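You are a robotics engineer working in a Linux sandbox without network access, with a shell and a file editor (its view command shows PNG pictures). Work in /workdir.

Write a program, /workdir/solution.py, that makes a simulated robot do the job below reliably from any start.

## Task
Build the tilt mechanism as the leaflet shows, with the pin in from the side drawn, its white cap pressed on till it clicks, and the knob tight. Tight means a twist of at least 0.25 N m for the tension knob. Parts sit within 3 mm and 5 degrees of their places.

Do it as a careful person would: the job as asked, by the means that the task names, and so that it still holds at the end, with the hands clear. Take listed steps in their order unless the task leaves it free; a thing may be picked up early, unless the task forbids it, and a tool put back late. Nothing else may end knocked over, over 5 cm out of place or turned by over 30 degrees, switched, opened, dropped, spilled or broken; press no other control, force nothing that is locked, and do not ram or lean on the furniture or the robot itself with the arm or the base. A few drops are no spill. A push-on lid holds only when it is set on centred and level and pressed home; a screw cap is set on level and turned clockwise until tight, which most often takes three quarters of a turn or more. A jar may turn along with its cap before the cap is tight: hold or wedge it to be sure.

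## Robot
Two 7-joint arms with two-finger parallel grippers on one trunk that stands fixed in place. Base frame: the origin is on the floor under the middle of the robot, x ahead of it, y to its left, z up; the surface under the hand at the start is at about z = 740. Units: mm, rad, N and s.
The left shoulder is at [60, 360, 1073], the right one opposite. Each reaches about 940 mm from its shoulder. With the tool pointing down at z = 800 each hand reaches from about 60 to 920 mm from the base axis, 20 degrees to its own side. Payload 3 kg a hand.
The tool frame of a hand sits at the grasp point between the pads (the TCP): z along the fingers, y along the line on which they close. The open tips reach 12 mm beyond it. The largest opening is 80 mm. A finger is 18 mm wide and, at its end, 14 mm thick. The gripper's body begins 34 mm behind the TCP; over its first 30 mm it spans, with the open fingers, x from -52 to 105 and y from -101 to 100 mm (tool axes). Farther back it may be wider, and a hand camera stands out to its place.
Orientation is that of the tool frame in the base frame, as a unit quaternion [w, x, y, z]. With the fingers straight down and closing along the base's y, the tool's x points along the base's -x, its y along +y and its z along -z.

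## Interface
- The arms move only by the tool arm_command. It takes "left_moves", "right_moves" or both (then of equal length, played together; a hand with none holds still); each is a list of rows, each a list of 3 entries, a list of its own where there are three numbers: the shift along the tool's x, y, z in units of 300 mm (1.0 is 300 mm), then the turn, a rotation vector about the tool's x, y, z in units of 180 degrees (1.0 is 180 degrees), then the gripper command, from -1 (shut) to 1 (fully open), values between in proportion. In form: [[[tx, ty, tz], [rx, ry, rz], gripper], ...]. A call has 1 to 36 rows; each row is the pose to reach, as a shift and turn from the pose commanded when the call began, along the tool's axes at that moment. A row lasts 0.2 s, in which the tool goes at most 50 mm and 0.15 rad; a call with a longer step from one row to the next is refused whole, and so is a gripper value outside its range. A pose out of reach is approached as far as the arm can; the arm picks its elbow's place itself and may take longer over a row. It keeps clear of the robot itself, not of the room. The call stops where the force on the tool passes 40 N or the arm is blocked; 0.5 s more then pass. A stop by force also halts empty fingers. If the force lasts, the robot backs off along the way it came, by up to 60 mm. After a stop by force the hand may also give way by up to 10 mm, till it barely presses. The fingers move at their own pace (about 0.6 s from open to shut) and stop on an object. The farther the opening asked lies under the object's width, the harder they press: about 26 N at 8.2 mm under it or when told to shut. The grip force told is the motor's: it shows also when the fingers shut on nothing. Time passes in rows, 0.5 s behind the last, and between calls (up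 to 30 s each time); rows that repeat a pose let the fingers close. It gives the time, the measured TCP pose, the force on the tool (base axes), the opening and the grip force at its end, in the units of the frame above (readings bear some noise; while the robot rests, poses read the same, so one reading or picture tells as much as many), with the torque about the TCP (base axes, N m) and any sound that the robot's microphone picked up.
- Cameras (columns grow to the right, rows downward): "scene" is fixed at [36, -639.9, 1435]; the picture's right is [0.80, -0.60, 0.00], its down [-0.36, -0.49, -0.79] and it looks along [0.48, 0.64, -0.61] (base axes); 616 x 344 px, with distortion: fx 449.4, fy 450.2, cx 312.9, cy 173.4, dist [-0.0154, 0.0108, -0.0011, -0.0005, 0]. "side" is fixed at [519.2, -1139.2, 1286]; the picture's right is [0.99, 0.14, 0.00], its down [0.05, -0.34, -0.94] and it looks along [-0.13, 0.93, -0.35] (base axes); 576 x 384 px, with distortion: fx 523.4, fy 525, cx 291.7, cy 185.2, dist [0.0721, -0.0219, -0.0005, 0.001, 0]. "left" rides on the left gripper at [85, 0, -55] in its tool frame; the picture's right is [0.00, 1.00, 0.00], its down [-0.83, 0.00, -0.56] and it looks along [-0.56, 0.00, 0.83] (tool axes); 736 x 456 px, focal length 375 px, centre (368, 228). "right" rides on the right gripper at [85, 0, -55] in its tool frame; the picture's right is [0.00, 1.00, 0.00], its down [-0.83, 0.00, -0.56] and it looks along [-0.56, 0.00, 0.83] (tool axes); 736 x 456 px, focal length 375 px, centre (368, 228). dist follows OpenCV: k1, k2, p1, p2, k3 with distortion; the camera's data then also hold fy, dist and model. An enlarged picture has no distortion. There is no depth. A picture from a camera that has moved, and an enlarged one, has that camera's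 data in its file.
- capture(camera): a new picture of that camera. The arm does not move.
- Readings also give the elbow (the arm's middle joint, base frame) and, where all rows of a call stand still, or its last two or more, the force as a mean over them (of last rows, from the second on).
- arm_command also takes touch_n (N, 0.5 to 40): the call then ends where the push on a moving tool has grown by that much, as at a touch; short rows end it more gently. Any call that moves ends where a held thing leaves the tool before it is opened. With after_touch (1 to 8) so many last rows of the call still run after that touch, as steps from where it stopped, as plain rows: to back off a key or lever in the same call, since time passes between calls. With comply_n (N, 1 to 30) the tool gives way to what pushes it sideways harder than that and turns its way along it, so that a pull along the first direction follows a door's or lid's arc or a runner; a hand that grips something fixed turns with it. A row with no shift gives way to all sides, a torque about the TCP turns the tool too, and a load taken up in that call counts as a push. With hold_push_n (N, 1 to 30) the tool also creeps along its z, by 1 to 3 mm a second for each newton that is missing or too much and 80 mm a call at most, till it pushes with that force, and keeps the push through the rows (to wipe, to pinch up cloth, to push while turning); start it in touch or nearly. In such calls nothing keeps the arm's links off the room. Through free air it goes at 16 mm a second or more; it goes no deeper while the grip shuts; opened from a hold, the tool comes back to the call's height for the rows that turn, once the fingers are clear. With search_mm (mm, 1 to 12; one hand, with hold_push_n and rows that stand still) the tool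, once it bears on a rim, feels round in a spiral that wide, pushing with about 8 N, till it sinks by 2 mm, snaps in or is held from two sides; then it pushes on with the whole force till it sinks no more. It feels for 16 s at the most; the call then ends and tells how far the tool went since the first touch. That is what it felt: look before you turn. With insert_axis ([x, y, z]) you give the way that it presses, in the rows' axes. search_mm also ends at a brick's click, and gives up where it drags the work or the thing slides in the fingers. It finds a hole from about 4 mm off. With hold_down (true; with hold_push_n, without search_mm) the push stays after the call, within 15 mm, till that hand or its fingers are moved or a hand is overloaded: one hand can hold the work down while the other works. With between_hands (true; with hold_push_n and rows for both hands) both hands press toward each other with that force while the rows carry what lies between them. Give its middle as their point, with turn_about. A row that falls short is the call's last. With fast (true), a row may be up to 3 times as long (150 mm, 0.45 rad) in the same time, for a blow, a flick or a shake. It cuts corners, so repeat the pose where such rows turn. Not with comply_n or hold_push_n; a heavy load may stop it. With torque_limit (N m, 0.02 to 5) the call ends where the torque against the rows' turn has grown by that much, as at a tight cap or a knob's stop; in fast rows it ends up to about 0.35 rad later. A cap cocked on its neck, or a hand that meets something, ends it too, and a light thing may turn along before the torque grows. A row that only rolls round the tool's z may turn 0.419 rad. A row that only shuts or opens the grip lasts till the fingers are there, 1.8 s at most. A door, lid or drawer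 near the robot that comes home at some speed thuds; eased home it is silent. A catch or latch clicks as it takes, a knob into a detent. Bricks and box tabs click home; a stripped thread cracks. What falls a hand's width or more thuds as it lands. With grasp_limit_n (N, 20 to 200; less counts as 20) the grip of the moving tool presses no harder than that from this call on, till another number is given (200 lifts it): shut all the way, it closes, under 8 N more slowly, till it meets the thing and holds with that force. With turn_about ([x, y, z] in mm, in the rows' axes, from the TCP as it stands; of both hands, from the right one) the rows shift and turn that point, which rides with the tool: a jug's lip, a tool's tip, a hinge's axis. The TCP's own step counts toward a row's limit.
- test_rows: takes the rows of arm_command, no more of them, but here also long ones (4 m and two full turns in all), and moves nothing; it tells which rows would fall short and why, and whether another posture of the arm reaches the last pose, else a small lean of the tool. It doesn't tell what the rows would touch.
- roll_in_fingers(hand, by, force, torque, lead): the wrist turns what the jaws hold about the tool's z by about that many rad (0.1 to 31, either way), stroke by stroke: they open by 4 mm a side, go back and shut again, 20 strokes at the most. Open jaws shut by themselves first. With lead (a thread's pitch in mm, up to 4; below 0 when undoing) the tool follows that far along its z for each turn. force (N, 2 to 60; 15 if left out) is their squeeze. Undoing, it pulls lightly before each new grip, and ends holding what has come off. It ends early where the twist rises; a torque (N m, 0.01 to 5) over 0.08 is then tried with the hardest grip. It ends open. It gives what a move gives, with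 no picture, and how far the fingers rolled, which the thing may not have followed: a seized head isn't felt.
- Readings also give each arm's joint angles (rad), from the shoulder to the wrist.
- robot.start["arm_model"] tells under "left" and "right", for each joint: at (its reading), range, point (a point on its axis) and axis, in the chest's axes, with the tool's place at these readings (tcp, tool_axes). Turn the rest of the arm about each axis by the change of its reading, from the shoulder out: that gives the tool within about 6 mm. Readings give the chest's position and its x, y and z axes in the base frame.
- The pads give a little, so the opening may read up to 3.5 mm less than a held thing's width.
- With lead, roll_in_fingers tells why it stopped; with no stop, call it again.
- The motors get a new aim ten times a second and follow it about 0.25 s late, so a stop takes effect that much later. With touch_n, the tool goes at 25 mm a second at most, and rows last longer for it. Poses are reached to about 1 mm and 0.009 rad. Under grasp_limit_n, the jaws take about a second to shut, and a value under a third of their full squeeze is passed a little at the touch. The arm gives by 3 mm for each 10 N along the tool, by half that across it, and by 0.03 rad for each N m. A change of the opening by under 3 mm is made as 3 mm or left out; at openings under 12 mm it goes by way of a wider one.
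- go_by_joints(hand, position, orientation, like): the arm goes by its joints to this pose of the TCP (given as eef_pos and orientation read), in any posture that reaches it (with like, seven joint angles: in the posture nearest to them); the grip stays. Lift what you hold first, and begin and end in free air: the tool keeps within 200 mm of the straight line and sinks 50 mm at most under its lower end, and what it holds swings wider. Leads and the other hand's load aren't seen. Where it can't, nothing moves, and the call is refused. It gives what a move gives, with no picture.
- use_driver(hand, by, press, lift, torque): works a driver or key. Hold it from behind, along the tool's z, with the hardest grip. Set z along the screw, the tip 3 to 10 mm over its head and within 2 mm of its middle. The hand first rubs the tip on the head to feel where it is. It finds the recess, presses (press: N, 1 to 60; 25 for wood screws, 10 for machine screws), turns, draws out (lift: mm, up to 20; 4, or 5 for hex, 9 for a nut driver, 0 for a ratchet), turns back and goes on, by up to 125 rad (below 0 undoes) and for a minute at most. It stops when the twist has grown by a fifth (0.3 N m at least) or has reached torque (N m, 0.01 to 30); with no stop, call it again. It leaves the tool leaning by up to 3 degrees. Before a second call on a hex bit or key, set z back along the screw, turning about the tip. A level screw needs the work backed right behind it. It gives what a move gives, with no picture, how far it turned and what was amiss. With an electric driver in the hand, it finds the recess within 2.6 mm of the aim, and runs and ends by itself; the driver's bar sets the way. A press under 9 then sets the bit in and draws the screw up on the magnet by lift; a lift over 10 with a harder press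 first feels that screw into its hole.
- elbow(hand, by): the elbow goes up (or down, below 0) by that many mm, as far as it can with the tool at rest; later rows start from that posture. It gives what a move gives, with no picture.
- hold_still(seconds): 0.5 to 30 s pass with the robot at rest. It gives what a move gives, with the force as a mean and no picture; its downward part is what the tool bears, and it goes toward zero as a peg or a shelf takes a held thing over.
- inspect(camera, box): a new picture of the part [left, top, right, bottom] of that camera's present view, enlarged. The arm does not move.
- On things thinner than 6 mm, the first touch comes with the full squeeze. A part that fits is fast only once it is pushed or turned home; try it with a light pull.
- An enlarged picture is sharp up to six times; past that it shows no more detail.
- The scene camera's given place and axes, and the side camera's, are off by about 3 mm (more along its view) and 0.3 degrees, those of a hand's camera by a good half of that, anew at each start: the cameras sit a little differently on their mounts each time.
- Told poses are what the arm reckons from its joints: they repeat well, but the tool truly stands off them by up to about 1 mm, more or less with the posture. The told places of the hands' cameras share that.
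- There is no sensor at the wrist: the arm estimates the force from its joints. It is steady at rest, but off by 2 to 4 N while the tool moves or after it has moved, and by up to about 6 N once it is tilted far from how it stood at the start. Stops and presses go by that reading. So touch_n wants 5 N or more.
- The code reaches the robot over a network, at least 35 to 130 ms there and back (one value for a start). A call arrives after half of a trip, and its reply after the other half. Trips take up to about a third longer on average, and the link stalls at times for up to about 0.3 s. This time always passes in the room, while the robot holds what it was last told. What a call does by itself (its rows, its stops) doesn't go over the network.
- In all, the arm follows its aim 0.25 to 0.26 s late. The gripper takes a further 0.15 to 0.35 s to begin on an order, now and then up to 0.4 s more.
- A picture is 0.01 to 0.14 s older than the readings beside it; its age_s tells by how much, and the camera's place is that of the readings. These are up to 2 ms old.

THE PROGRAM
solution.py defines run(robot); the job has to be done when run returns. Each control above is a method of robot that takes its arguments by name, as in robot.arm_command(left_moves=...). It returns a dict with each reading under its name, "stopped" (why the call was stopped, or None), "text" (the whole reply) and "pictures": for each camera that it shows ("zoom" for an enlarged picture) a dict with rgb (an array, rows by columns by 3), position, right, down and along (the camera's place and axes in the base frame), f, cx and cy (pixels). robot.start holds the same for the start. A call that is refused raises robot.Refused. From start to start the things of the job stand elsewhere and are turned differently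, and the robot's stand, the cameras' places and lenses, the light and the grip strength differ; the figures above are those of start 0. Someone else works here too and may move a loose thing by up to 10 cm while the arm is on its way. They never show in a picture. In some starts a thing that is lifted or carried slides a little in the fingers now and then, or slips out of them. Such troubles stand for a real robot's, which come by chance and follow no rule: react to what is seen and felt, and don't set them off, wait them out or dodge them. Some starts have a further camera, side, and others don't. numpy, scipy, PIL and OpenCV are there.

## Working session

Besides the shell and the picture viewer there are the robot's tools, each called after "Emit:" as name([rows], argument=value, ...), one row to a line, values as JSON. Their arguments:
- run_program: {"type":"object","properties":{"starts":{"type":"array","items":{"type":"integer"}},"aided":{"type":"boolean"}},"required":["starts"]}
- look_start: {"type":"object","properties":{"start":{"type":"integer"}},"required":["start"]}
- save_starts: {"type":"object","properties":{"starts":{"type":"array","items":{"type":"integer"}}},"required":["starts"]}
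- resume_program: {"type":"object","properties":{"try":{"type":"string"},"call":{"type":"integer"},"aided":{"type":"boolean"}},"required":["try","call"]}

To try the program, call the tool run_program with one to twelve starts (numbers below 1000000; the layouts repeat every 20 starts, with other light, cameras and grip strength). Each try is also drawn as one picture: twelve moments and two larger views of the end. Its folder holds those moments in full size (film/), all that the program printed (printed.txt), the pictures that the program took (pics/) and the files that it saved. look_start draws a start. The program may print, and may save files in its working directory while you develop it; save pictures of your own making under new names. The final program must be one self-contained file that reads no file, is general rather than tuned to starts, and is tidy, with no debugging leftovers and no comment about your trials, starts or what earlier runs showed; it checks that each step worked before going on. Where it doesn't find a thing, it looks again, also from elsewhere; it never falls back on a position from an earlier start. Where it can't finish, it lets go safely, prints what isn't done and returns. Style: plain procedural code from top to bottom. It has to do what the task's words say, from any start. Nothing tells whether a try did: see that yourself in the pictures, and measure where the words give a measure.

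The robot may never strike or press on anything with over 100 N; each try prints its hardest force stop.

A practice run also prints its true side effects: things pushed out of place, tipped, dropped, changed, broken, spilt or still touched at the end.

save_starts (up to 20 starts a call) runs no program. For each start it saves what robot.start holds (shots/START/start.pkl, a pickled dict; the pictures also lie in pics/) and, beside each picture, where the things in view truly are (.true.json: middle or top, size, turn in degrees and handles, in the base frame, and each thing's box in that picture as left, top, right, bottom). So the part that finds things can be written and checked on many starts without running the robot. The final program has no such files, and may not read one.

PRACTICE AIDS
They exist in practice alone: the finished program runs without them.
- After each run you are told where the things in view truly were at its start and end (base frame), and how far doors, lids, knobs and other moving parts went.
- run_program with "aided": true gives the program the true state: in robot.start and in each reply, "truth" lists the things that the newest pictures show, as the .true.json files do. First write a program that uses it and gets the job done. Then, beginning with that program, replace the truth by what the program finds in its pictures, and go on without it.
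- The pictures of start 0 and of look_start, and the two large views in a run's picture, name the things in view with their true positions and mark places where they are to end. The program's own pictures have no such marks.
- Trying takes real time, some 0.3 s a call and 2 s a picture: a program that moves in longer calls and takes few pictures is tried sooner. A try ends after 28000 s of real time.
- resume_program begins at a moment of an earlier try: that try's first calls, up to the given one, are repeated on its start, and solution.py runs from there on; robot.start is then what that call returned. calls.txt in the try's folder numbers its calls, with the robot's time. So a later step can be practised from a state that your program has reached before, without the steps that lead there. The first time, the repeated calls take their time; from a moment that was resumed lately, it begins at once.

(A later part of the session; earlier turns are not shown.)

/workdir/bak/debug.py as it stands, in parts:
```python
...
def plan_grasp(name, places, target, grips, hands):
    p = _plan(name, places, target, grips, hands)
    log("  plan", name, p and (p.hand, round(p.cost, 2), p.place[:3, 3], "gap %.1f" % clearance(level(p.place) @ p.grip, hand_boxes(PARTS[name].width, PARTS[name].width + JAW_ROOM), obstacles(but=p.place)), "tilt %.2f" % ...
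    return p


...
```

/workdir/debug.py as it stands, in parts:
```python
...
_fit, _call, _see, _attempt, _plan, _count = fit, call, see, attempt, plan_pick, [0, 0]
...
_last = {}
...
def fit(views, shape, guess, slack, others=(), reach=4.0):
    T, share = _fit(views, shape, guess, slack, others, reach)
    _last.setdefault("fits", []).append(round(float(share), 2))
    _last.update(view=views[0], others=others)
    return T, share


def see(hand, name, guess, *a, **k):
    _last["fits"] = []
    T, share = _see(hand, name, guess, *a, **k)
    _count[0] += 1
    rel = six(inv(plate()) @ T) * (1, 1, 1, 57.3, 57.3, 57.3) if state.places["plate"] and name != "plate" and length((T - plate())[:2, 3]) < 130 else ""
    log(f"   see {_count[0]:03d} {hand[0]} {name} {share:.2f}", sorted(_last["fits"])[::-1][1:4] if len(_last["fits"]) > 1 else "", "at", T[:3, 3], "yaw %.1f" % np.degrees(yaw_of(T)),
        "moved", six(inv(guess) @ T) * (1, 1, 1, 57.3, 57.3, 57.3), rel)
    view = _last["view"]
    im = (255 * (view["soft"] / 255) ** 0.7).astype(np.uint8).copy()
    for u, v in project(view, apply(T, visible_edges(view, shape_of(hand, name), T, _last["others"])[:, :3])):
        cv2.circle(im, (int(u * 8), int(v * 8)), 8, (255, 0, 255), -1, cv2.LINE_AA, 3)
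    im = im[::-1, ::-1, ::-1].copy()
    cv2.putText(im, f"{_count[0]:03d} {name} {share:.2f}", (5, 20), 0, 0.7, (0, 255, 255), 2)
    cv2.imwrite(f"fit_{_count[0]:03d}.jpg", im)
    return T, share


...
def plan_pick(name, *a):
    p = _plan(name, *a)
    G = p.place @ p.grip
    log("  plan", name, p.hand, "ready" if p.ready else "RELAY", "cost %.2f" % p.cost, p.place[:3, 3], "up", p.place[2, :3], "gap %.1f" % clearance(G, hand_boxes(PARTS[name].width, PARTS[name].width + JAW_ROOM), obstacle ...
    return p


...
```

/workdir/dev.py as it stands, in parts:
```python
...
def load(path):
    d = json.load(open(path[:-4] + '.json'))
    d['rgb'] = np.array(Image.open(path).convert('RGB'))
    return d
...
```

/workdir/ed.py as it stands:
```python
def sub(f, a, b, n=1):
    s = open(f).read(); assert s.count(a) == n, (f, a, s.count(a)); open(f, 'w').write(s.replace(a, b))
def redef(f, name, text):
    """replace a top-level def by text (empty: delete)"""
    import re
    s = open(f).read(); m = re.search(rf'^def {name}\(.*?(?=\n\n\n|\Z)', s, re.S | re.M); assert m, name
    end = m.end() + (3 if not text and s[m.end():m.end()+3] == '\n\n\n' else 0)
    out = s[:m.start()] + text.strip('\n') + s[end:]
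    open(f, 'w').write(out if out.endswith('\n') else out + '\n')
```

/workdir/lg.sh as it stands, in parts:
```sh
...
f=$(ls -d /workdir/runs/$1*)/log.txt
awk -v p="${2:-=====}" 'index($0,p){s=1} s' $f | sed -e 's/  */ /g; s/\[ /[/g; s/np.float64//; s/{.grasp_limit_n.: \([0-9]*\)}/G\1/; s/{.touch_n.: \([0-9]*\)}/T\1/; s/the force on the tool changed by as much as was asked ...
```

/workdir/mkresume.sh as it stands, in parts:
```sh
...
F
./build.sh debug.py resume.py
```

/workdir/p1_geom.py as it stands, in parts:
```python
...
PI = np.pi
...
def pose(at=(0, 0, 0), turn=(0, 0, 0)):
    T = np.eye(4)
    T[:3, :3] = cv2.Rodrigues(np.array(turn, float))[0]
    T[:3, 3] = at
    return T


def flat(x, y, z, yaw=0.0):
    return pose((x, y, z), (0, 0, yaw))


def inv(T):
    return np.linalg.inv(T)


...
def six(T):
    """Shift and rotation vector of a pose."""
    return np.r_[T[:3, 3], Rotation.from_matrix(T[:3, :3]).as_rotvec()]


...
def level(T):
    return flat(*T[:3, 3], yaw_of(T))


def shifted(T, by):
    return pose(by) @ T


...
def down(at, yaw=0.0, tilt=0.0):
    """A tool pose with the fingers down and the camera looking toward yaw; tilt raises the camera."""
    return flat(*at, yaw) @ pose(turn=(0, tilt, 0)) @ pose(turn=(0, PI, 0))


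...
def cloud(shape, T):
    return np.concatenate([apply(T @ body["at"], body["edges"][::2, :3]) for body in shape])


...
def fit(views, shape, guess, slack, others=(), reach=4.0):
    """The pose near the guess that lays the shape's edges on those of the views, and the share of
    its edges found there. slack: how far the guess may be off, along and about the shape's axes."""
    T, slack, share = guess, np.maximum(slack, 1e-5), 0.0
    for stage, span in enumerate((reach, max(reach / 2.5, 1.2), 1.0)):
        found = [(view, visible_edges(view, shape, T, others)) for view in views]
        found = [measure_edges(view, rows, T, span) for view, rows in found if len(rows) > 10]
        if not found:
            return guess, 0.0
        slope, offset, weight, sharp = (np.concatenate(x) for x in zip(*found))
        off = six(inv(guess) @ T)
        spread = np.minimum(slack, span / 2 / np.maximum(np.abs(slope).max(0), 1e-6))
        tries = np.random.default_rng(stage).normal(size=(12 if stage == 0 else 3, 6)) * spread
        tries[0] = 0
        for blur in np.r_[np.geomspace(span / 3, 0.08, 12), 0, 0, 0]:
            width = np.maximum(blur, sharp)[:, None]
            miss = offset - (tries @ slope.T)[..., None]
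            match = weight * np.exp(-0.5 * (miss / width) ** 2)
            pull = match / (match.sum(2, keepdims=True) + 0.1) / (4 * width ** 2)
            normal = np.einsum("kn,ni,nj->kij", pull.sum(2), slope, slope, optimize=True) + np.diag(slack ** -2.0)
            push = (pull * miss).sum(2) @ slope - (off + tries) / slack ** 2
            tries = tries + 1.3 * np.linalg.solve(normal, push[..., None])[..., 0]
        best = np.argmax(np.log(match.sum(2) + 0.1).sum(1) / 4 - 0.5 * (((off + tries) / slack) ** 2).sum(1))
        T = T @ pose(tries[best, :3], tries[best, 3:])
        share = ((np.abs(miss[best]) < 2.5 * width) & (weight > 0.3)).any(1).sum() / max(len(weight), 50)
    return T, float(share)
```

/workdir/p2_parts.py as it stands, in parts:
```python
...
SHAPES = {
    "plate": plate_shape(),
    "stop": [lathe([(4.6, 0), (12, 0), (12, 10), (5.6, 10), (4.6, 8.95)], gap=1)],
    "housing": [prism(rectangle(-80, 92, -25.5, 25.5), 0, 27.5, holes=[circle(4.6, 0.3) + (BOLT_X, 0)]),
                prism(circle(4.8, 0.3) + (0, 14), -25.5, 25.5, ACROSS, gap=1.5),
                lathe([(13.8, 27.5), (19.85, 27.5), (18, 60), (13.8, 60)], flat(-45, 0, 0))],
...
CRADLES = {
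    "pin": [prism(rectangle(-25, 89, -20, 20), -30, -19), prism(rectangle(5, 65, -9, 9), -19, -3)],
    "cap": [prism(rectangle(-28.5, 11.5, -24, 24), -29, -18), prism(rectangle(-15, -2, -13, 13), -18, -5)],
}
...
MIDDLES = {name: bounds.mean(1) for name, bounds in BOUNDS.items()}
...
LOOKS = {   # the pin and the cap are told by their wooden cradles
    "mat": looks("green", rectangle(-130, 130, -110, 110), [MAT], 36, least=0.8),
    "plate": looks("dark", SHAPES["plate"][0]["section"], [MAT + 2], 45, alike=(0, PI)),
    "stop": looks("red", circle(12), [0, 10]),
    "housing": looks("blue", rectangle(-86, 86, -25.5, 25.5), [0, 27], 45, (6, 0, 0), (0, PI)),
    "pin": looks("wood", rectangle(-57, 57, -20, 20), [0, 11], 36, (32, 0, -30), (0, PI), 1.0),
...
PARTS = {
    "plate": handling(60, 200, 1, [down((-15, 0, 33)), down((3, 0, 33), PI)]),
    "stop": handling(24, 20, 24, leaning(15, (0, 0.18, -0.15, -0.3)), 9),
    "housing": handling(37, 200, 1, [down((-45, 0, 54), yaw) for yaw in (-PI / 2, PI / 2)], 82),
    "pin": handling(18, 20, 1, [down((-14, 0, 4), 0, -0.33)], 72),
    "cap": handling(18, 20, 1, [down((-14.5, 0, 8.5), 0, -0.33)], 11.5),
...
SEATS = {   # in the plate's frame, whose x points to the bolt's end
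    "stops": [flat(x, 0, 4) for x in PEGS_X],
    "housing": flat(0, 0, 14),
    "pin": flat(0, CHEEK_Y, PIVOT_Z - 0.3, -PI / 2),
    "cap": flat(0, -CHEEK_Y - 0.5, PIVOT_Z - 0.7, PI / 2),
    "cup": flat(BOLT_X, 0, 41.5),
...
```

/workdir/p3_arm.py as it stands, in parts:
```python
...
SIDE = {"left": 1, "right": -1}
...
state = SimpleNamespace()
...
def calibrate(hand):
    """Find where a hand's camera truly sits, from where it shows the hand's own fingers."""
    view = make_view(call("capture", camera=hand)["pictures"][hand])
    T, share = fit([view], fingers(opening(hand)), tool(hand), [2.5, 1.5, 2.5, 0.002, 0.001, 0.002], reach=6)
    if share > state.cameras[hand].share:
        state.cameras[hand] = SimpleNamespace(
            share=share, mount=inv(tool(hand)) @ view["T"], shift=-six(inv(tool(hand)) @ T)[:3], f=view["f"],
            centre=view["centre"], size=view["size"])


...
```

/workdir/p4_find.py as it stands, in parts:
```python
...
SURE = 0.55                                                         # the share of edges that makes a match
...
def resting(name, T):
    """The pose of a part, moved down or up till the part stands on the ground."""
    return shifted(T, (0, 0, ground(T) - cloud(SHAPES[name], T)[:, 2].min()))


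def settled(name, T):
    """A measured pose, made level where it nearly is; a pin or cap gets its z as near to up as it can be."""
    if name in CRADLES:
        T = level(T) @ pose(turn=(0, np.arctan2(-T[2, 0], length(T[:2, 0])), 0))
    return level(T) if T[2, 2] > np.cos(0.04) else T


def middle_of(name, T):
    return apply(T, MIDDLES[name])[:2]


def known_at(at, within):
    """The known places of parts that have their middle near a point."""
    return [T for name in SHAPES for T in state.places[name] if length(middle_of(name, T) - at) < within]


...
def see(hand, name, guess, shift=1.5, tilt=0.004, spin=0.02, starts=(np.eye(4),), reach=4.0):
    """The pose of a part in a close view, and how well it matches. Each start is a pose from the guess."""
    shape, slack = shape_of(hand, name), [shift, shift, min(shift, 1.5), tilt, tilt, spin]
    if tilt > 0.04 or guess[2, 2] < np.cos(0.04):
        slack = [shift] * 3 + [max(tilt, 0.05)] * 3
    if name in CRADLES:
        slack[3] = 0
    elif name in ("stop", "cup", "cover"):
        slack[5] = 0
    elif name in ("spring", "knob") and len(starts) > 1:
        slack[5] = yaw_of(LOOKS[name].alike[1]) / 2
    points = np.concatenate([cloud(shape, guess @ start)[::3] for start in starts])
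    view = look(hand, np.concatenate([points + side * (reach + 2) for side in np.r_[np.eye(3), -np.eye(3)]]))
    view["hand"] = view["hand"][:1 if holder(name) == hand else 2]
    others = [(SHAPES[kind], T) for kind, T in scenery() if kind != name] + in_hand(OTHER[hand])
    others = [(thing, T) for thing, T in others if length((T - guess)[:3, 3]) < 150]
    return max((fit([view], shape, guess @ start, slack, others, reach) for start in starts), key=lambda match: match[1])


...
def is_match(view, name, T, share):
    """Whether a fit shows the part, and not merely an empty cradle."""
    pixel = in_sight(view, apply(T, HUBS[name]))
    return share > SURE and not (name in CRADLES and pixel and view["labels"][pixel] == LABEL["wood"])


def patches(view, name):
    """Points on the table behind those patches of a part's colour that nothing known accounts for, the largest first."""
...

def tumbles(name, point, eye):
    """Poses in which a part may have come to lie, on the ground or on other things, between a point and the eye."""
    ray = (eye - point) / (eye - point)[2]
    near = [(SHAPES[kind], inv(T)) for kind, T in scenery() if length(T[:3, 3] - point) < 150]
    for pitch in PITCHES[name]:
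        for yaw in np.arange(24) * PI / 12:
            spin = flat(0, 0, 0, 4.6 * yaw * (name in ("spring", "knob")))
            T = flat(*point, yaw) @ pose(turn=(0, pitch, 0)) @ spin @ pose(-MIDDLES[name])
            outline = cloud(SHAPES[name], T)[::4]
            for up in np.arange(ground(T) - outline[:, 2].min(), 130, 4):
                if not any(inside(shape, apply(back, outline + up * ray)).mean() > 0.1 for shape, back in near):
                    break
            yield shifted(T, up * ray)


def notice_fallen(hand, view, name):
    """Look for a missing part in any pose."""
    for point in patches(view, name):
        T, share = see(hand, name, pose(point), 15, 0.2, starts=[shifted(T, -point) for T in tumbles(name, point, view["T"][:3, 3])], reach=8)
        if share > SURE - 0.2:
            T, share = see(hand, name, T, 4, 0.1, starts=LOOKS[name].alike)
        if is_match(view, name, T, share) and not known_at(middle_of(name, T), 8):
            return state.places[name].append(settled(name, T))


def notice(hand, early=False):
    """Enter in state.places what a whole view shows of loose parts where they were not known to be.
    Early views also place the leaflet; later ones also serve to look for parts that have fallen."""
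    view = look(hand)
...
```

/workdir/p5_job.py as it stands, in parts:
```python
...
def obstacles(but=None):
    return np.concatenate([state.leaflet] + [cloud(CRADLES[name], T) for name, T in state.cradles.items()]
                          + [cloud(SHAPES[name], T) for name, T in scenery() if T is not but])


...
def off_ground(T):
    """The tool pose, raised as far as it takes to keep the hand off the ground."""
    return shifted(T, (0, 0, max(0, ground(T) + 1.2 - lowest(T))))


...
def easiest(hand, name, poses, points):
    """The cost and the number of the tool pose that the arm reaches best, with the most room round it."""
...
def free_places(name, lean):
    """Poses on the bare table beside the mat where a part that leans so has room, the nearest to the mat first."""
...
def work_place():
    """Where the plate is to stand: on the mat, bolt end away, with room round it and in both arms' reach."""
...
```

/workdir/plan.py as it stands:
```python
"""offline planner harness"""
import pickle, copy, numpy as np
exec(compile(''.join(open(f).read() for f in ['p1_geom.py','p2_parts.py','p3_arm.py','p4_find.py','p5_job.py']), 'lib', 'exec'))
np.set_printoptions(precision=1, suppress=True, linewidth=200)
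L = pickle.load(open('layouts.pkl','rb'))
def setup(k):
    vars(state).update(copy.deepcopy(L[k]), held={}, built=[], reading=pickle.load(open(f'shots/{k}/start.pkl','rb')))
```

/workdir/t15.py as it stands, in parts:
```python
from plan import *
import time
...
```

```bash
cd /workdir && sed -i 's/^from plan import \*/exec(open("plan.py").read())/' t15.py && python t15.py 2>&1 | cut -c1-130
```

```text
121 left ['plate', 'stop', 'housing', 'pin', 'cap', 'cup', 'spring', 'cover', 'knob']
    see plate 0.86 [517.68 114.35 791.11] up [-0. -0.  1.] 2 whole 0.6s
    see housing 0.84 [687.96 367.34 769.08] up [ 0. -0.  1.] 2 whole 0.3s
    see pin 0.27 [548.45 391.22 769.58] up [0. 0. 1.] 2 whole 0.2s
    see cap 0.50 [452.19 -87.31 768.38] up [0. 0. 1.] 4 whole 0.1s
    see cover 0.59 [ 621.18 -101.43  754.07] up [-0. -0.  1.] 2 whole 0.1s
    see cup 0.87 [532.44 -60.5  746.07] up [-0.  0. -1.] 2 whole 0.1s
    see stop 0.87 [436.   461.18 743.66] up [ 0. -0.  1.] 1 zoom 0.0s
    see stop 0.82 [457.8  372.7  743.98] up [-0.  0.  1.] 1 zoom 0.0s
    see pin 0.88 [429.53 -92.55 725.82] up [-0.22 -0.02  0.97] 24 whole 0.8s
    see pin 0.89 [429.28 -93.59 724.28] up [-0.25 -0.03  0.97] 2 whole 0.0s
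    see cap 0.62 [786.02 184.47 741.96] up [ 0.5  -0.1   0.86] 72 whole 1.8s
    see cap 0.54 [786.34 184.54 741.81] up [-0.47  0.11  0.87] 4 whole 0.1s
    see cap 0.42 [469.85 402.71 748.07] up [-0.16 -0.01  0.99] 72 zoom 2.3s
    see cap 0.41 [469.86 402.75 747.98] up [-0.16 -0.01  0.99] 4 zoom 0.1s
    see cap 0.54 [548.47 411.16 749.36] up [-0.04 -0.    1.  ] 72 whole 2.1s
    see cap 0.54 [548.48 411.22 749.25] up [-0.04 -0.    1.  ] 4 whole 0.1s
    see spring 0.78 [426.08 -58.4  774.26] up [0.19 0.56 0.81] 72 whole 1.7s
    see spring 0.79 [426.4  -58.06 774.97] up [ 0.56 -0.17  0.81] 8 whole 0.2s
    see knob 0.55 [664.43 315.89 762.59] up [0.66 0.6  0.46] 120 whole 6.2s
    see knob 0.62 [663.57 315.19 759.96] up [0.92 0.07 0.38] 3 whole 0.1s
121 right ['cap']
    see cap 0.68 [456.4  -85.49 769.64] up [-0. -0.  1.] 4 whole 0.1s
    see knob 0.19 [ 541.33 -238.17  754.47] up [ 0.  0. -1.] 6 zoom 0.3s
    see cover 0.89 [ 538.78 -238.82  754.97] up [-0. -0.  1.] 2 zoom 0.1s
    see cap 0.65 [775.46 169.67 763.54] up [-0.46 -0.05  0.89] 72 whole 1.8s
    see cap 0.61 [774.92 169.27 764.61] up [-0.47 -0.05  0.88] 4 whole 0.1s
121 left []
    see pin 0.56 [551.53 394.43 770.01] up [-0.  0.  1.] 2 whole 0.1s
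    see cap 0.60 [457.79 -86.06 768.02] up [-0. -0.  1.] 4 whole 0.1s
    see cup 0.70 [417.08 -87.09 746.29] up [-0.  0. -1.] 2 whole 0.1s
    see spring 0.77 [412.87 -72.7  761.08] up [ 0. -0.  1.] 8 whole 0.4s
121 right []
    see cap 0.77 [454.48 -86.92 770.11] up [-0. -0.  1.] 4 whole 0.1s
    see knob 0.22 [ 532.98 -240.22  753.21] up [ 0. -0. -1.] 6 zoom 0.3s
    see cover 0.91 [ 538.49 -239.42  753.22] up [0. 0. 1.] 2 zoom 0.1s
==> []
123 left ['plate', 'stop', 'housing', 'pin', 'cap', 'cup', 'spring', 'cover', 'knob']
    see housing 0.88 [721.87 361.08 769.59] up [0. 0. 1.] 2 whole 0.3s
    see pin 0.28 [596.85 350.77 770.57] up [0. 0. 1.] 2 whole 0.2s
    see cover 0.98 [ 717.89 -165.91  751.78] up [0. 0. 1.] 2 whole 0.1s
    see cap 0.73 [ 510.71 -130.29  768.26] up [-0. -0.  1.] 4 whole 0.1s
    see cup 0.88 [ 593.69 -129.84  745.89] up [ 0.  0. -1.] 2 whole 0.1s
    see cover 0.35 [540.29 157.31 753.53] up [ 0. -0.  1.] 2 whole 0.1s
    see knob 0.39 [538.25 154.83 753.18] up [0. 0. 1.] 6 whole 0.3s
    see cup 0.72 [ 686.12 -106.97  743.96] up [-0. -0. -1.] 2 whole 0.1s
    see stop 0.96 [473.59  87.45 743.54] up [0. 0. 1.] 1 whole 0.0s
    see stop 0.57 [501.79 273.18 745.2 ] up [0. 0. 1.] 1 whole 0.0s
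    see plate 0.32 [585.    37.83 788.01] up [-0.06 -0.    1.  ] 24 whole 7.6s
    see pin 0.79 [834.59 159.   729.17] up [0.05 0.   1.  ] 24 whole 1.0s
    see pin 0.76 [838.   155.31 724.18] up [-0.  0.  1.] 2 whole 0.1s
    see cap 0.77 [664.94 312.95 674.64] up [-0.15  0.07  0.99] 72 whole 2.2s
    see cap 0.79 [666.46 313.77 670.88] up [-0.22  0.06  0.97] 4 whole 0.1s
    see spring 0.95 [ 697.48 -133.06  715.23] up [ 0.99 -0.16 -0.06] 72 whole 3.0s
    see spring 0.95 [ 698.7  -135.05  712.3 ] up [ 0.87 -0.49 -0.06] 8 whole 0.2s
    see knob 0.47 [537.52 155.11 720.53] up [0.14 0.53 0.83] 120 whole 6.6s
    see knob 0.45 [537.49 155.17 719.81] up [0.12 0.52 0.85] 3 whole 0.2s
    see knob 0.69 [629.14 327.37 728.71] up [ 0.33  0.93 -0.13] 120 whole 7.6s
    see knob 0.66 [629.42 327.84 726.76] up [ 0.36  0.92 -0.13] 3 whole 0.2s
123 right ['plate']
    see plate 0.92 [586.82  73.78 790.72] up [-0.  0.  1.] 2 whole 0.6s
    see cap 0.90 [ 506.28 -139.06  769.99] up [ 0. -0.  1.] 4 whole 0.2s
    see cup 0.60 [ 694.87 -100.36  745.96] up [-0.  0. -1.] 2 whole 0.1s
123 left []
    see pin 0.60 [598.71 362.81 770.74] up [ 0. -0.  1.] 2 whole 0.1s
    see cap 0.49 [ 500.45 -135.09  767.66] up [-0. -0.  1.] 4 whole 0.1s
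    see cup 0.84 [ 594.44 -132.46  743.99] up [-0.  0.  1.] 2 whole 0.1s
123 right []
    see cap 0.87 [ 504.1  -132.75  769.71] up [0. 0. 1.] 4 whole 0.1s
    see knob 0.79 [ 584.98 -239.78  753.59] up [-0.  0.  1.] 6 whole 0.3s
    see cup 0.66 [698.82 -97.37 746.31] up [ 0.  0. -1.] 2 whole 0.1s
==> []
128 left ['plate', 'stop', 'housing', 'pin', 'cap', 'cup', 'spring', 'cover', 'knob']
    see plate 0.91 [613.75 -63.62 789.49] up [-0.  0.  1.] 2 whole 0.6s
    see housing 0.75 [664.51 266.37 768.99] up [ 0. -0.  1.] 2 whole 0.3s
    see pin 0.36 [599.68 295.04 771.35] up [0. 0. 1.] 2 whole 0.2s
    see cover 0.47 [ 685.86 -168.41  753.01] up [ 0. -0. -1.] 2 whole 0.1s
    see knob 0.82 [ 687.93 -167.7   753.15] up [-0.  0.  1.] 6 whole 0.4s
    see stop 0.83 [477.05 395.02 744.84] up [-0.  0.  1.] 1 zoom 0.0s
    see knob 0.28 [632.76 325.82 753.62] up [0. 0. 1.] 6 whole 0.3s
    see cover 0.22 [637.26 320.79 753.29] up [ 0.  0. -1.] 2 whole 0.1s
    see stop 0.94 [655.1  133.02 744.15] up [ 0. -0.  1.] 1 zoom 0.0s
    see pin 0.84 [617.81 229.42 740.92] up [-0.06 -0.    1.  ] 24 zoom 1.2s
    see pin 0.84 [617.81 229.42 740.91] up [-0.06 -0.    1.  ] 2 zoom 0.1s
    see cap 0.55 [830.14 203.22 752.26] up [-0.54 -0.08  0.84] 72 whole 1.7s
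    see cap 0.56 [829.73 206.34 752.22] up [-0.54 -0.08  0.83] 4 whole 0.1s
    see cup 0.87 [ 452.27 -162.87  758.42] up [ 0.03 -0.26 -0.96] 120 whole 2.4s
    see cup 0.85 [ 452.66 -162.31  759.29] up [ 0.02 -0.28 -0.96] 1 whole 0.0s
    see cover 0.87 [628.6  282.23 747.37] up [-0.99 -0.    0.13] 120 whole 4.8s
    see cover 0.87 [628.65 282.36 747.11] up [-0.99 -0.    0.13] 1 whole 0.0s
128 right ['spring']
    see cap 0.77 [ 506.95 -192.22  769.66] up [0. 0. 1.] 4 whole 0.1s
    see cover 0.96 [ 827.91 -319.04  753.89] up [ 0. -0.  1.] 2 zoom 0.1s
    see cup 0.90 [ 447.93 -179.69  744.82] up [ 0. -0.  1.] 2 zoom 0.1s
    see cup 0.36 [ 507.34 -391.64  744.92] up [-0. -0.  1.] 2 zoom 0.1s
    see spring 0.34 [ 509.52 -385.53  760.68] up [-0.  0.  1.] 8 zoom 0.4s
    see spring 0.90 [ 509.22 -387.85  754.34] up [0.83 0.55 0.  ] 72 zoom 3.0s
    see spring 0.91 [ 509.25 -388.05  753.92] up [0.77 0.64 0.  ] 8 zoom 0.3s
128 left []
    see pin 0.72 [599.83 295.5  770.32] up [0. 0. 1.] 2 whole 0.1s
    see cap 0.83 [ 500.59 -186.25  767.86] up [-0. -0.  1.] 4 whole 0.1s
128 right []
    see cap 0.94 [ 504.6  -192.87  769.64] up [ 0. -0.  1.] 4 whole 0.1s
==> []
```

```bash
cd /workdir && awk '/plan cover/{s=1} s' runs/026_start128/log.txt | grep -v "see .* \(housing\|cap\|knob\)" | sed -e 's/  */ /g; s/\[ /[/g; s/ Mz [-0-9.]*//; s/stops so far: [0-9]*//' | cut -c1-160 | head -48
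```

```text
 plan cover ('right', np.float64(1.07), array([877.01, -309.89, 740.36]), 'gap 57.0', 'tilt 0.40')
 [83 t=92] r 2 [645.1 -205.3 865.7] yaw 64 F [-0.6 0. -0.1] o 80.0 g 0.1 q [-0.05 0.43 0.29 -1.42] Ey -346 
 [84 t=94] r 8 [877.2 -310.1 866.5] yaw 15 F [0. 0.1 1.3] o 80.0 g 0.0 q [0.2 0.95 -0.2 -0.46] Ey -316 
 see 031 r cover 0.94 at [877.02 -308.62 740.26] yaw -0.0 moved [0.01 1.28 -0.11 0.06 -0.11 0. ] 
 plan cover ('right', np.float64(0.91), array([877.02, -308.62, 740.26]), 'gap 56.0', 'tilt 0.40')
 [88 t=96] r 2 [877.2 -310. 866.8] yaw 15 F [-0.2 0.5 1.2] o 59.0 g 0.1 q [0.2 0.95 -0.2 -0.45] Ey -315 {'grasp_limit_n': 200} 
 [89 t=100] r 4 [877.4 -308.4 790.1] yaw 15 F [1.3 -0.7 0.9] o 59.0 g 0.0 q [0.18 1.11 -0.16 -0.46] Ey -317 {'touch_n': 12} 
 see 033 r cover 0.97 at [876.96 -308.71 739.86] yaw -0.0 moved [-0.06 -0.1 -0.39 0.07 -0.07 -0. ] 
 [91 t=102] r 3 [876.9 -308.6 761.5] yaw 15 F [-0.2 -0.4 1.4] o 59.0 g 0.2 q [0.16 1.17 -0.14 -0.48] Ey -320 {'touch_n': 8} 
 [92 t=103] r 2 [876.9 -308.6 761.5] yaw 15 F [-0.1 -0.3 1.4] o 49.0 g 0.0 q [0.16 1.17 -0.14 -0.48] Ey -320 {'grasp_limit_n': 200} 
 [93 t=105] r 2 [876.9 -308.5 761.4] yaw 15 F [-0.1 -0.3 1.4] o 46.1 g 17.4 q [0.16 1.17 -0.14 -0.48] Ey -320 {'grasp_limit_n': 20} 
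 [94 t=106] r 1 [876.7 -309.3 783.1] yaw 15 F [0.6 -0.7 0.5] o 46.1 g 17.0 q [0.16 1.12 -0.14 -0.47] Ey -319 
 [95 t=108] r 7 [876.4 -308.1 900.2] yaw 15 F [1.2 -0.3 0.5] o 46.1 g 17.0 q [0.21 0.9 -0.21 -0.45] Ey -315 
 [96 t=109] r 14 [874.7 -308.2 900.3] yaw 15 F [1.1 0.3 0.6] o 45.9 g 16.9 q [0.13 1.27 -0.23 -0.26] Ey -338 right hand out of reach, approached as far as the a
 [97 t=114] r 6 [872.1 -309.1 806. ] yaw 15 F [0.9 -0.2 0. ] o 45.9 g 17.6 q [0.09 1.45 -0.12 -0.23] Ey -342 {'touch_n': 15} right hand out of reach, approached
 [98 t=115] r 2 [872.2 -309. 806.1] yaw 15 F [1. -0.2 0.5] o 79.8 g 0.1 q [0.09 1.45 -0.12 -0.23] Ey -342 {'grasp_limit_n': 200} 
 [99 t=117] r 4 [872.2 -309.3 930.4] yaw 15 F [0.4 0. 0.7] o 79.8 g 0.1 q [0.1 1.18 -0.12 -0.24] Ey -338 
 [100 t=118] r 1 [872. -309.2 930.4] yaw 15 F [0.7 0.3 0.5] o 79.8 g 0.1 q [0.1 1.2 -0.12 -0.23] Ey -338 
 [101 t=118] r 1 [870.7 -308.8 950.1] yaw 15 F [-0.3 1.3 0.8] o 79.8 g 0.0 q [0.08 1.19 -0.08 -0.22] Ey -339 
 plan cup ('right', np.float64(0.54), array([446.3 , -137.58, 738.34]), 'gap 19.5', 'tilt 0.40')
 [102 t=122] r 14 [445.9 -137.1 867.3] yaw 90 F [-0.5 0.1 0.2] o 79.8 g 0.0 q [-0.38 0.13 0.88 -1.85] Ey -335 
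 [103 t=124] r 3 [446.4 -136.2 951. ] yaw 90 F [0.4 -0.4 -0.4] o 79.8 g 0.0 q [-0.38 -0.22 0.84 -1.8 ] Ey -297 
 [104 t=126] r go_by_joints [446.3 -135.7 950.7] yaw 90 F [-0.1 -0.3 1.7] o 79.8 g 0.0 q [0.45 -0.15 0.02 -1.66] Ey -344 
 [105 t=127] r 5 [446.4 -137.3 866. ] yaw 90 F [-0.5 -0.5 2.4] o 79.8 g 0.1 q [0.48 0.09 0.04 -1.96] Ey -307 
 see 034 r cup 0.96 at [447.28 -138.74 739.88] yaw 0.0 moved [0.98 -1.15 1.54 -0.04 0.03 -0. ] 
 plan cup ('right', np.float64(0.14), array([447.28, -138.74, 739.88]), 'gap 19.0', 'tilt 0.40')
 [108 t=129] r 2 [446.2 -137.4 866.4] yaw 90 F [-0.7 -0.5 2.5] o 53.9 g 0.0 q [0.48 0.09 0.04 -1.95] Ey -307 {'grasp_limit_n': 200} 
 [109 t=133] r 5 [448.1 -138.1 783.7] yaw 90 F [-0.1 -0.6 2. ] o 53.9 g 0.0 q [0.43 0.36 0.12 -2.3 ] Ey -274 {'touch_n': 12} 
 see 035 r cup 0.92 at [447.17 -138.69 739.83] yaw -0.0 moved [-0.11 0.05 -0.05 -0.08 0.04 0. ] 
 [111 t=135] r 3 [446.8 -138. 755.1] yaw 90 F [-0.1 -0.2 1.6] o 53.9 g 0.0 q [0.44 0.45 0.11 -2.42] Ey -262 {'touch_n': 8} 
 [112 t=136] r 2 [447. -138. 754.9] yaw 90 F [0.3 -0.3 1.5] o 43.8 g 0.0 q [0.44 0.45 0.11 -2.42] Ey -262 {'grasp_limit_n': 200} 
 [113 t=138] r 2 [446.9 -138.1 755. ] yaw 90 F [0.3 -0.3 2.1] o 38.7 g 17.3 q [0.43 0.45 0.12 -2.44] Ey -263 {'grasp_limit_n': 20} 
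 [114 t=139] r 1 [446.2 -137.7 777.3] yaw 90 F [-0.3 -0.8 0.1] o 38.7 g 17.3 q [0.44 0.38 0.1 -2.35] Ey -270 
 [115 t=141] r 7 [447.1 -138.3 900. ] yaw 90 F [-0.3 0.6 0.2] o 38.7 g 17.3 q [0.47 -0.01 0.02 -1.85] Ey -323 
 [116 t=145] r 14 [447.7 -137.9 900.3] yaw 90 F [1.5 -0.8 0.8] o 38.4 g 16.5 q [0.82 0.61 0.04 -0.4 ] Ey -176 
 [117 t=145] r 1 [447.1 -138.2 900.5] yaw 90 F [2.1 -1. 0.9] o 38.4 g 16.8 q [0.86 0.69 0.02 -0.4 ] Ey -159 
 [118 t=149] r 4 [446.8 -138.5 833.5] yaw 90 F [1.9 -0.7 1.9] o 38.4 g 16.6 q [0.85 0.84 0.02 -0.34] Ey -141 {'touch_n': 15} 
 [119 t=150] r 2 [446.7 -138.4 833.3] yaw 90 F [1.9 -0.8 2.3] o 79.8 g 0.0 q [0.85 0.84 0.02 -0.34] Ey -141 {'grasp_limit_n': 200} 
 [120 t=151] r 3 [447. -138.2 929.8] yaw 91 F [2.1 -0.5 0.8] o 79.8 g 0.1 q [0.85 0.62 0.03 -0.43] Ey -169 
 [121 t=154] r 12 [447.5 -138.6 929.9] yaw 90 F [-0.2 0. 0.5] o 79.8 g 0.0 q [0.52 -0.07 0. -1.06] Ey -330 
 [122 t=155] r 1 [447.2 -138.8 950.6] yaw 90 F [0.3 0.4 0.5] o 79.8 g 0.1 q [0.52 -0.11 0.01 -1.06] Ey -337 
 plan stop ('left', np.float64(0.31), array([502. , 380.86, 740.13]), 'gap 61.6', 'tilt 0.40')
 [123 t=158] r 13 [539.5 -387.8 1050.7] yaw -0 F [0.3 0.8 1.2] o 79.8 g 0.0 q [0.13 -0.18 -0.18 -0.02] Ey -372 
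 [124 t=160] l 9 [502. 380.8 866.5] yaw -30 F [0.9 0.3 0. ] o 80.0 g 0.0 q [0.19 0.09 -0.13 -1.72] Ey 350 
 see 036 l stop 0.92 at [502.87 379.7 739.19] yaw 0.0 moved [0.87 -1.16 -0.94 0.07 0.01 0. ] 
 see 038 l cover 0.24 at [990.78 262.89 738.77] yaw 0.0 moved [-5.22 3.89 -1.23 -0.07 -0.04 -0. ] 
 plan stop ('left', np.float64(0.12), array([502.87, 379.7 , 739.19]), 'gap 60.3', 'tilt 0.40')
 [129 t=164] l 2 [500.9 379.8 866.2] yaw -30 F [0.6 0. -0.4] o 37.9 g 0.1 q [0.2 0.09 -0.13 -1.71] Ey 350 {'grasp_limit_n': 200} 
```

```bash
cd /workdir && cat > /tmp/e4.py <<'E'
import sys; sys.path.insert(0,'/workdir')
from ed import *
sub('p1_geom.py', '''    """The pose near the guess that lays the shape's edges on those of the views, and the share of
    its edges found there. slack: how far the guess may be off, along and about the shape's axes."""''',
'''    """The pose near the guess that lays the shape's edges on those of the views, the share of its edge points
    found there, and their number. slack: how far the guess may be off, along and about the shape's axes."""''')
sub('p1_geom.py', '''            return guess, 0.0
''', '''            return guess, 0.0, 0
''')
sub('p1_geom.py', '''    return T, float(share)''', '''    return T, float(share), len(weight)''')
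sub('p3_arm.py', '''    T, share = fit([view], fingers''', '''    T, share, _ = fit([view], fingers''')
sub('p4_find.py', '''    return max((fit([view], shape, guess @ start, slack, others, reach) for start in starts), key=lambda match: match[1])''',
'''    matches = [fit([view], shape, guess @ start, slack, others, reach) for start in starts]
    return max(matches, key=lambda match: match[1] ** 3 * match[2])[:2]''')
redef('p4_find.py', 'notice_fallen', '''
def notice_fallen(hand, view, name):
    """Look for a missing part in any pose."""
    for point in patches(view, name):
        ray = (view["T"][:3, 3] - point) / (view["T"][2, 3] - point[2])
        starts = [shifted(T, -point) for T in tumbles(name, point, ray)]
        T, share = see(hand, name, pose(point), 15, 0.2, starts=starts, reach=8)
        sunk = (resting(name, T) - T)[2, 3]
        if share > SURE - 0.15 and sunk < 15:
            T, share = see(hand, name, shifted(T, sunk * ray * (sunk > -10)), 2, 0.1, starts=LOOKS[name].alike)
            if is_match(view, name, T, share - 0.05) and not known_at(middle_of(name, T), 8):
                return state.places[name].append(settled(name, T))
''')
sub('p4_find.py', '''def tumbles(name, point, eye):
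    """Poses in which a part may have come to lie, on the ground or on other things, between a point and the eye."""
    ray = (eye - point) / (eye - point)[2]
''', '''def tumbles(name, point, ray):
    """Poses in which a part may have come to lie, on the ground or on other things, along a ray that rises from a point."""
''')
sub('debug.py', '''    T, share = _fit(views, shape, guess, slack, others, reach)
    _last.setdefault("fits", []).append(round(float(share), 2))
    _last.update(view=views[0], others=others)
    return T, share''', '''    T, share, n = _fit(views, shape, guess, slack, others, reach)
    _last.setdefault("fits", []).append((round(float(share), 2), n))
    _last.update(view=views[0], others=others)
    return T, share, n''')
sub('debug.py', '''sorted(_last["fits"])[::-1][1:4] if len(_last["fits"]) > 1 else ""''', '''" ".join("%.2f/%d" % f for f in sorted(_last["fits"])[::-1][:3]) if len(_last["fits"]) > 1 else "", "up %s" % T[2, :3] if T[2, 2] < 0.99 else ""''')
E
python /tmp/e4.py && cat > t16.py <<'E'
exec(open("plan.py").read())
import time
np.set_printoptions(precision=2)
def setup(k):
    d = copy.deepcopy(L[k]); P = d['places']
    f = d['fixed']; 
    vars(state).update(places=P, cradles={n: P[n][0] for n in CRADLES}, leaflet=f[(f[:,0] > P['mat'][0][0,3] + 150)], held={}, built=[], slipped={}, reading=pickle.load(open(f'shots/{k}/start.pkl','rb')))
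if __name__ == '__main__':
  rng = np.random.default_rng(0)
  for k in range(20):
    out = []
    for name, pitch in (('spring', PI/2), ('cover', PI/2), ('cup', PI), ('cap', PI/2), ('cap', 0), ('pin', .07), ('knob', .7)):
        setup(k); W = work_place(); state.places['plate'] = [W]; state.places['stop'] = []; state.places['housing'] = []
        state.built = [('stop', s) for s in SEATS['stops']] + [('housing', SEATS['housing'])]
        P = state.places[name][0]; state.places[name] = []
        near = cKDTree(obstacles()[:, :2])
        while True:
            at = P[:2,3] + rng.normal(size=2) * 50
            T = settled(name, resting(name, flat(*at, 0, rng.uniform(0, 2*PI)) @ pose(turn=(0, pitch, 0)) @ pose(-MIDDLES[name])))
            if near.query(cloud(SHAPES[name], T)[:, :2])[0].min() > 5: break
        state.places[name] = [T]; target = W @ SEATS[name]; hands = {'pin': ['left'], 'cap': ['right']}.get(name, SIDE); grips = PARTS[name].grips
        t0 = time.time()
        try: p = plan_pick(name, target, grips, hands)
        except Setback as e: out.append(f'{name} NONE'); continue
        G = p.place @ p.grip; s = f"{name} {p.hand[0]} c{p.cost:.1f}"
        if not p.ready:
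            taken = inv(G) @ T; state.places[name] = []
            lean = np.eye(4) if p.last_tilt is None else pose(turn=six(down((0, 0, 0), 0, p.last_tilt) @ taken)[3:])
            pts = obstacles()
            Q = next((Q for Q in free_places(name, lean) if easiest(p.hand, name, [off_ground(Q @ inv(taken))], pts)[0] < 2 and plan_grasp(name, [resting(name, level(Q))], target, grips, hands)), None)
            s += ' %.2f>%s' % (np.arcsin(G[2,0]), p.last_tilt and round(p.last_tilt,2)) + (' NOSPOT' if Q is None else ' drop%.0f' % (off_ground(Q @ inv(taken)) - Q @ inv(taken))[2,3])
        if time.time() - t0 > 5: s += ' %.0fs' % (time.time() - t0)
        out.append(s)
    print(k, ' | '.join(out))
E
python t16.py
```

```text
0 spring r c1.9 -0.20>1.2 drop15 | cover r c1.3 -0.55>1.02 drop9 | cup r c7.4 -0.20>1.2 drop12 | cap l c1.7 -0.55>1.02 drop14 | cap r c4.0 | pin l c12.8 | knob r c0.4 -0.55>0.15 drop0
1 spring l c1.1 -0.55>1.02 drop5 | cover r c1.1 0.90>-0.55 drop0 | cup r c7.3 -0.40>1.2 NOSPOT | cap r c1.1 -0.55>1.02 drop14 | cap r c13.7 | pin l c2.9 | knob r c10.7 0.30>-0.4 drop2
2 spring r c4.1 -0.55>1.02 drop5 | cover r c4.2 -0.00>1.2 NOSPOT | cup r c6.6 -0.55>1.2 NOSPOT | cap r c1.0 -0.55>1.02 NOSPOT | cap r c13.2 | pin l c2.8 | knob NONE
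3 spring r c10.8 -0.55>1.02 drop5 | cover r c1.4 -0.55>1.02 drop9 | cup r c6.9 -0.55>1.2 NOSPOT | cap r c1.4 -0.40>1.17 NOSPOT | cap r c2.7 | pin l c5.2 | knob r c0.6 0.30>-0.4 drop2
4 spring r c1.8 0.90>-0.55 drop0 | cover r c4.3 0.30>1.2 NOSPOT | cup r c7.0 -0.55>1.2 NOSPOT | cap r c1.5 -0.40>1.17 NOSPOT | cap r c13.9 | pin l c2.9 | knob r c0.7 0.30>-0.4 drop2
5 spring r c10.3 0.90>-0.55 drop0 | cover r c3.4 -0.40>1.17 drop18 | cup r c6.8 -0.55>1.2 drop15 | cap r c1.2 -0.55>1.02 drop14 | cap r c2.8 | pin l c3.4 | knob r c0.8 0.30>-0.4 drop2
6 spring l c2.2 -0.40>1.17 drop14 | cover r c3.0 -0.20>1.2 drop16 | cup r c6.8 -0.55>1.2 drop15 | cap r c1.8 -0.40>1.17 drop23 | cap r c10.2 -0.00>0.0 drop0 | pin l c3.7 | knob r c0.4 0.60>-0.1 drop0
7 spring r c1.8 -0.40>1.17 NOSPOT | cover r c4.3 -0.00>1.2 NOSPOT | cup r c7.1 -0.55>1.2 NOSPOT | cap r c2.9 -0.55>1.02 NOSPOT | cap r c14.1 | pin l c5.7 | knob r c0.9 0.30>-0.4 drop2
8 spring r c1.3 -0.55>1.02 drop5 | cover NONE | cup r c6.7 0.90>-0.55 drop0 | cap l c1.3 -0.55>1.02 drop14 | cap r c0.5 -0.00>0.0 drop0 | pin l c0.5 -0.00>0.07 drop1 | knob r c2.2 0.60>-0.1 drop0
9 spring r c1.3 -0.55>1.02 drop5 | cover r c10.5 -0.55>1.02 drop9 | cup r c6.9 0.90>-0.55 drop0 | cap r c1.3 -0.55>1.02 drop14 | cap r c13.3 | pin l c6.2 | knob r c0.5 -0.40>0.3 drop1
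10 spring r c1.1 0.90>-0.55 drop0 | cover r c2.6 0.60>-0.55 drop0 | cup r c7.2 -0.55>1.2 NOSPOT | cap r c1.2 -0.55>1.02 drop14 | cap r c13.4 | pin l c0.9 -0.20>-0.13 drop0 | knob l c1.1 0.30>1.0 drop7
11 spring r c0.8 -0.55>1.02 drop5 | cover r c2.7 -0.20>1.2 drop16 | cup r c6.7 -0.55>1.2 drop15 | cap r c1.9 -0.55>1.02 drop14 | cap r c12.6 | pin l c3.8 | knob r c0.8 -0.00>0.7 drop2
12 spring l c1.3 0.90>-0.55 drop0 | cover r c1.4 -0.55>1.02 drop9 | cup r c6.8 -0.55>1.2 NOSPOT | cap r c1.3 -0.55>1.02 drop14 | cap r c13.0 | pin l c2.7 | knob r c1.0 0.00>-0.55 drop0
13 spring r c0.8 -0.55>1.02 drop5 | cover r c1.1 0.90>-0.55 drop0 | cup r c6.8 -0.55>1.2 NOSPOT | cap r c1.3 -0.55>1.02 drop14 | cap r c0.4 -0.00>0.0 drop0 | pin l c3.1 | knob r c0.5 -0.55>0.15 drop0
14 spring r c2.0 -0.20>1.2 NOSPOT | cover r c2.3 0.60>-0.55 drop0 | cup r c7.0 -0.40>1.2 NOSPOT | cap r c1.0 -0.55>1.02 drop14 | cap r c3.7 | pin l c2.7 | knob r c0.8 0.60>-0.1 drop0
15 spring r c1.9 -0.20>1.2 drop14 | cover r c0.9 -0.55>1.02 drop9 | cup r c6.7 -0.55>1.2 drop15 | cap l c1.1 -0.55>1.02 drop14 | cap r c3.6 | pin r c10.8 -0.26>None drop2 | knob r c0.6 -0.00>0.7 drop2
16 spring r c1.1 0.90>-0.55 drop0 | cover r c4.4 -0.00>-0.55 drop0 | cup r c6.6 -0.55>1.2 drop15 | cap r c1.0 -0.55>1.02 drop14 | cap l c0.8 -0.33>None drop0 | pin l c3.0 | knob r c3.5 0.30>1.0 drop7
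17 spring r c1.4 -0.55>1.02 drop5 | cover r c0.8 -0.55>1.02 drop9 | cup r c6.9 -0.55>1.2 drop15 | cap r c1.2 -0.55>1.02 drop14 | cap r c3.7 | pin l c13.0 | knob l c1.6 -0.55>0.15 drop0
18 spring r c0.8 -0.55>1.02 drop5 | cover r c1.8 -0.40>1.17 NOSPOT | cup r c6.8 -0.55>1.2 NOSPOT | cap r c1.4 -0.55>1.02 drop14 | cap r c4.7 | pin l c2.6 | knob r c0.8 -0.40>0.3 drop1
19 spring r c3.9 -0.20>1.2 NOSPOT | cover r c1.2 -0.55>1.02 drop9 | cup r c6.8 -0.55>1.2 NOSPOT | cap r c1.1 -0.55>1.02 drop14 | cap r c5.0 | pin l c3.2 | knob l c1.7 0.30>1.0 drop7
```

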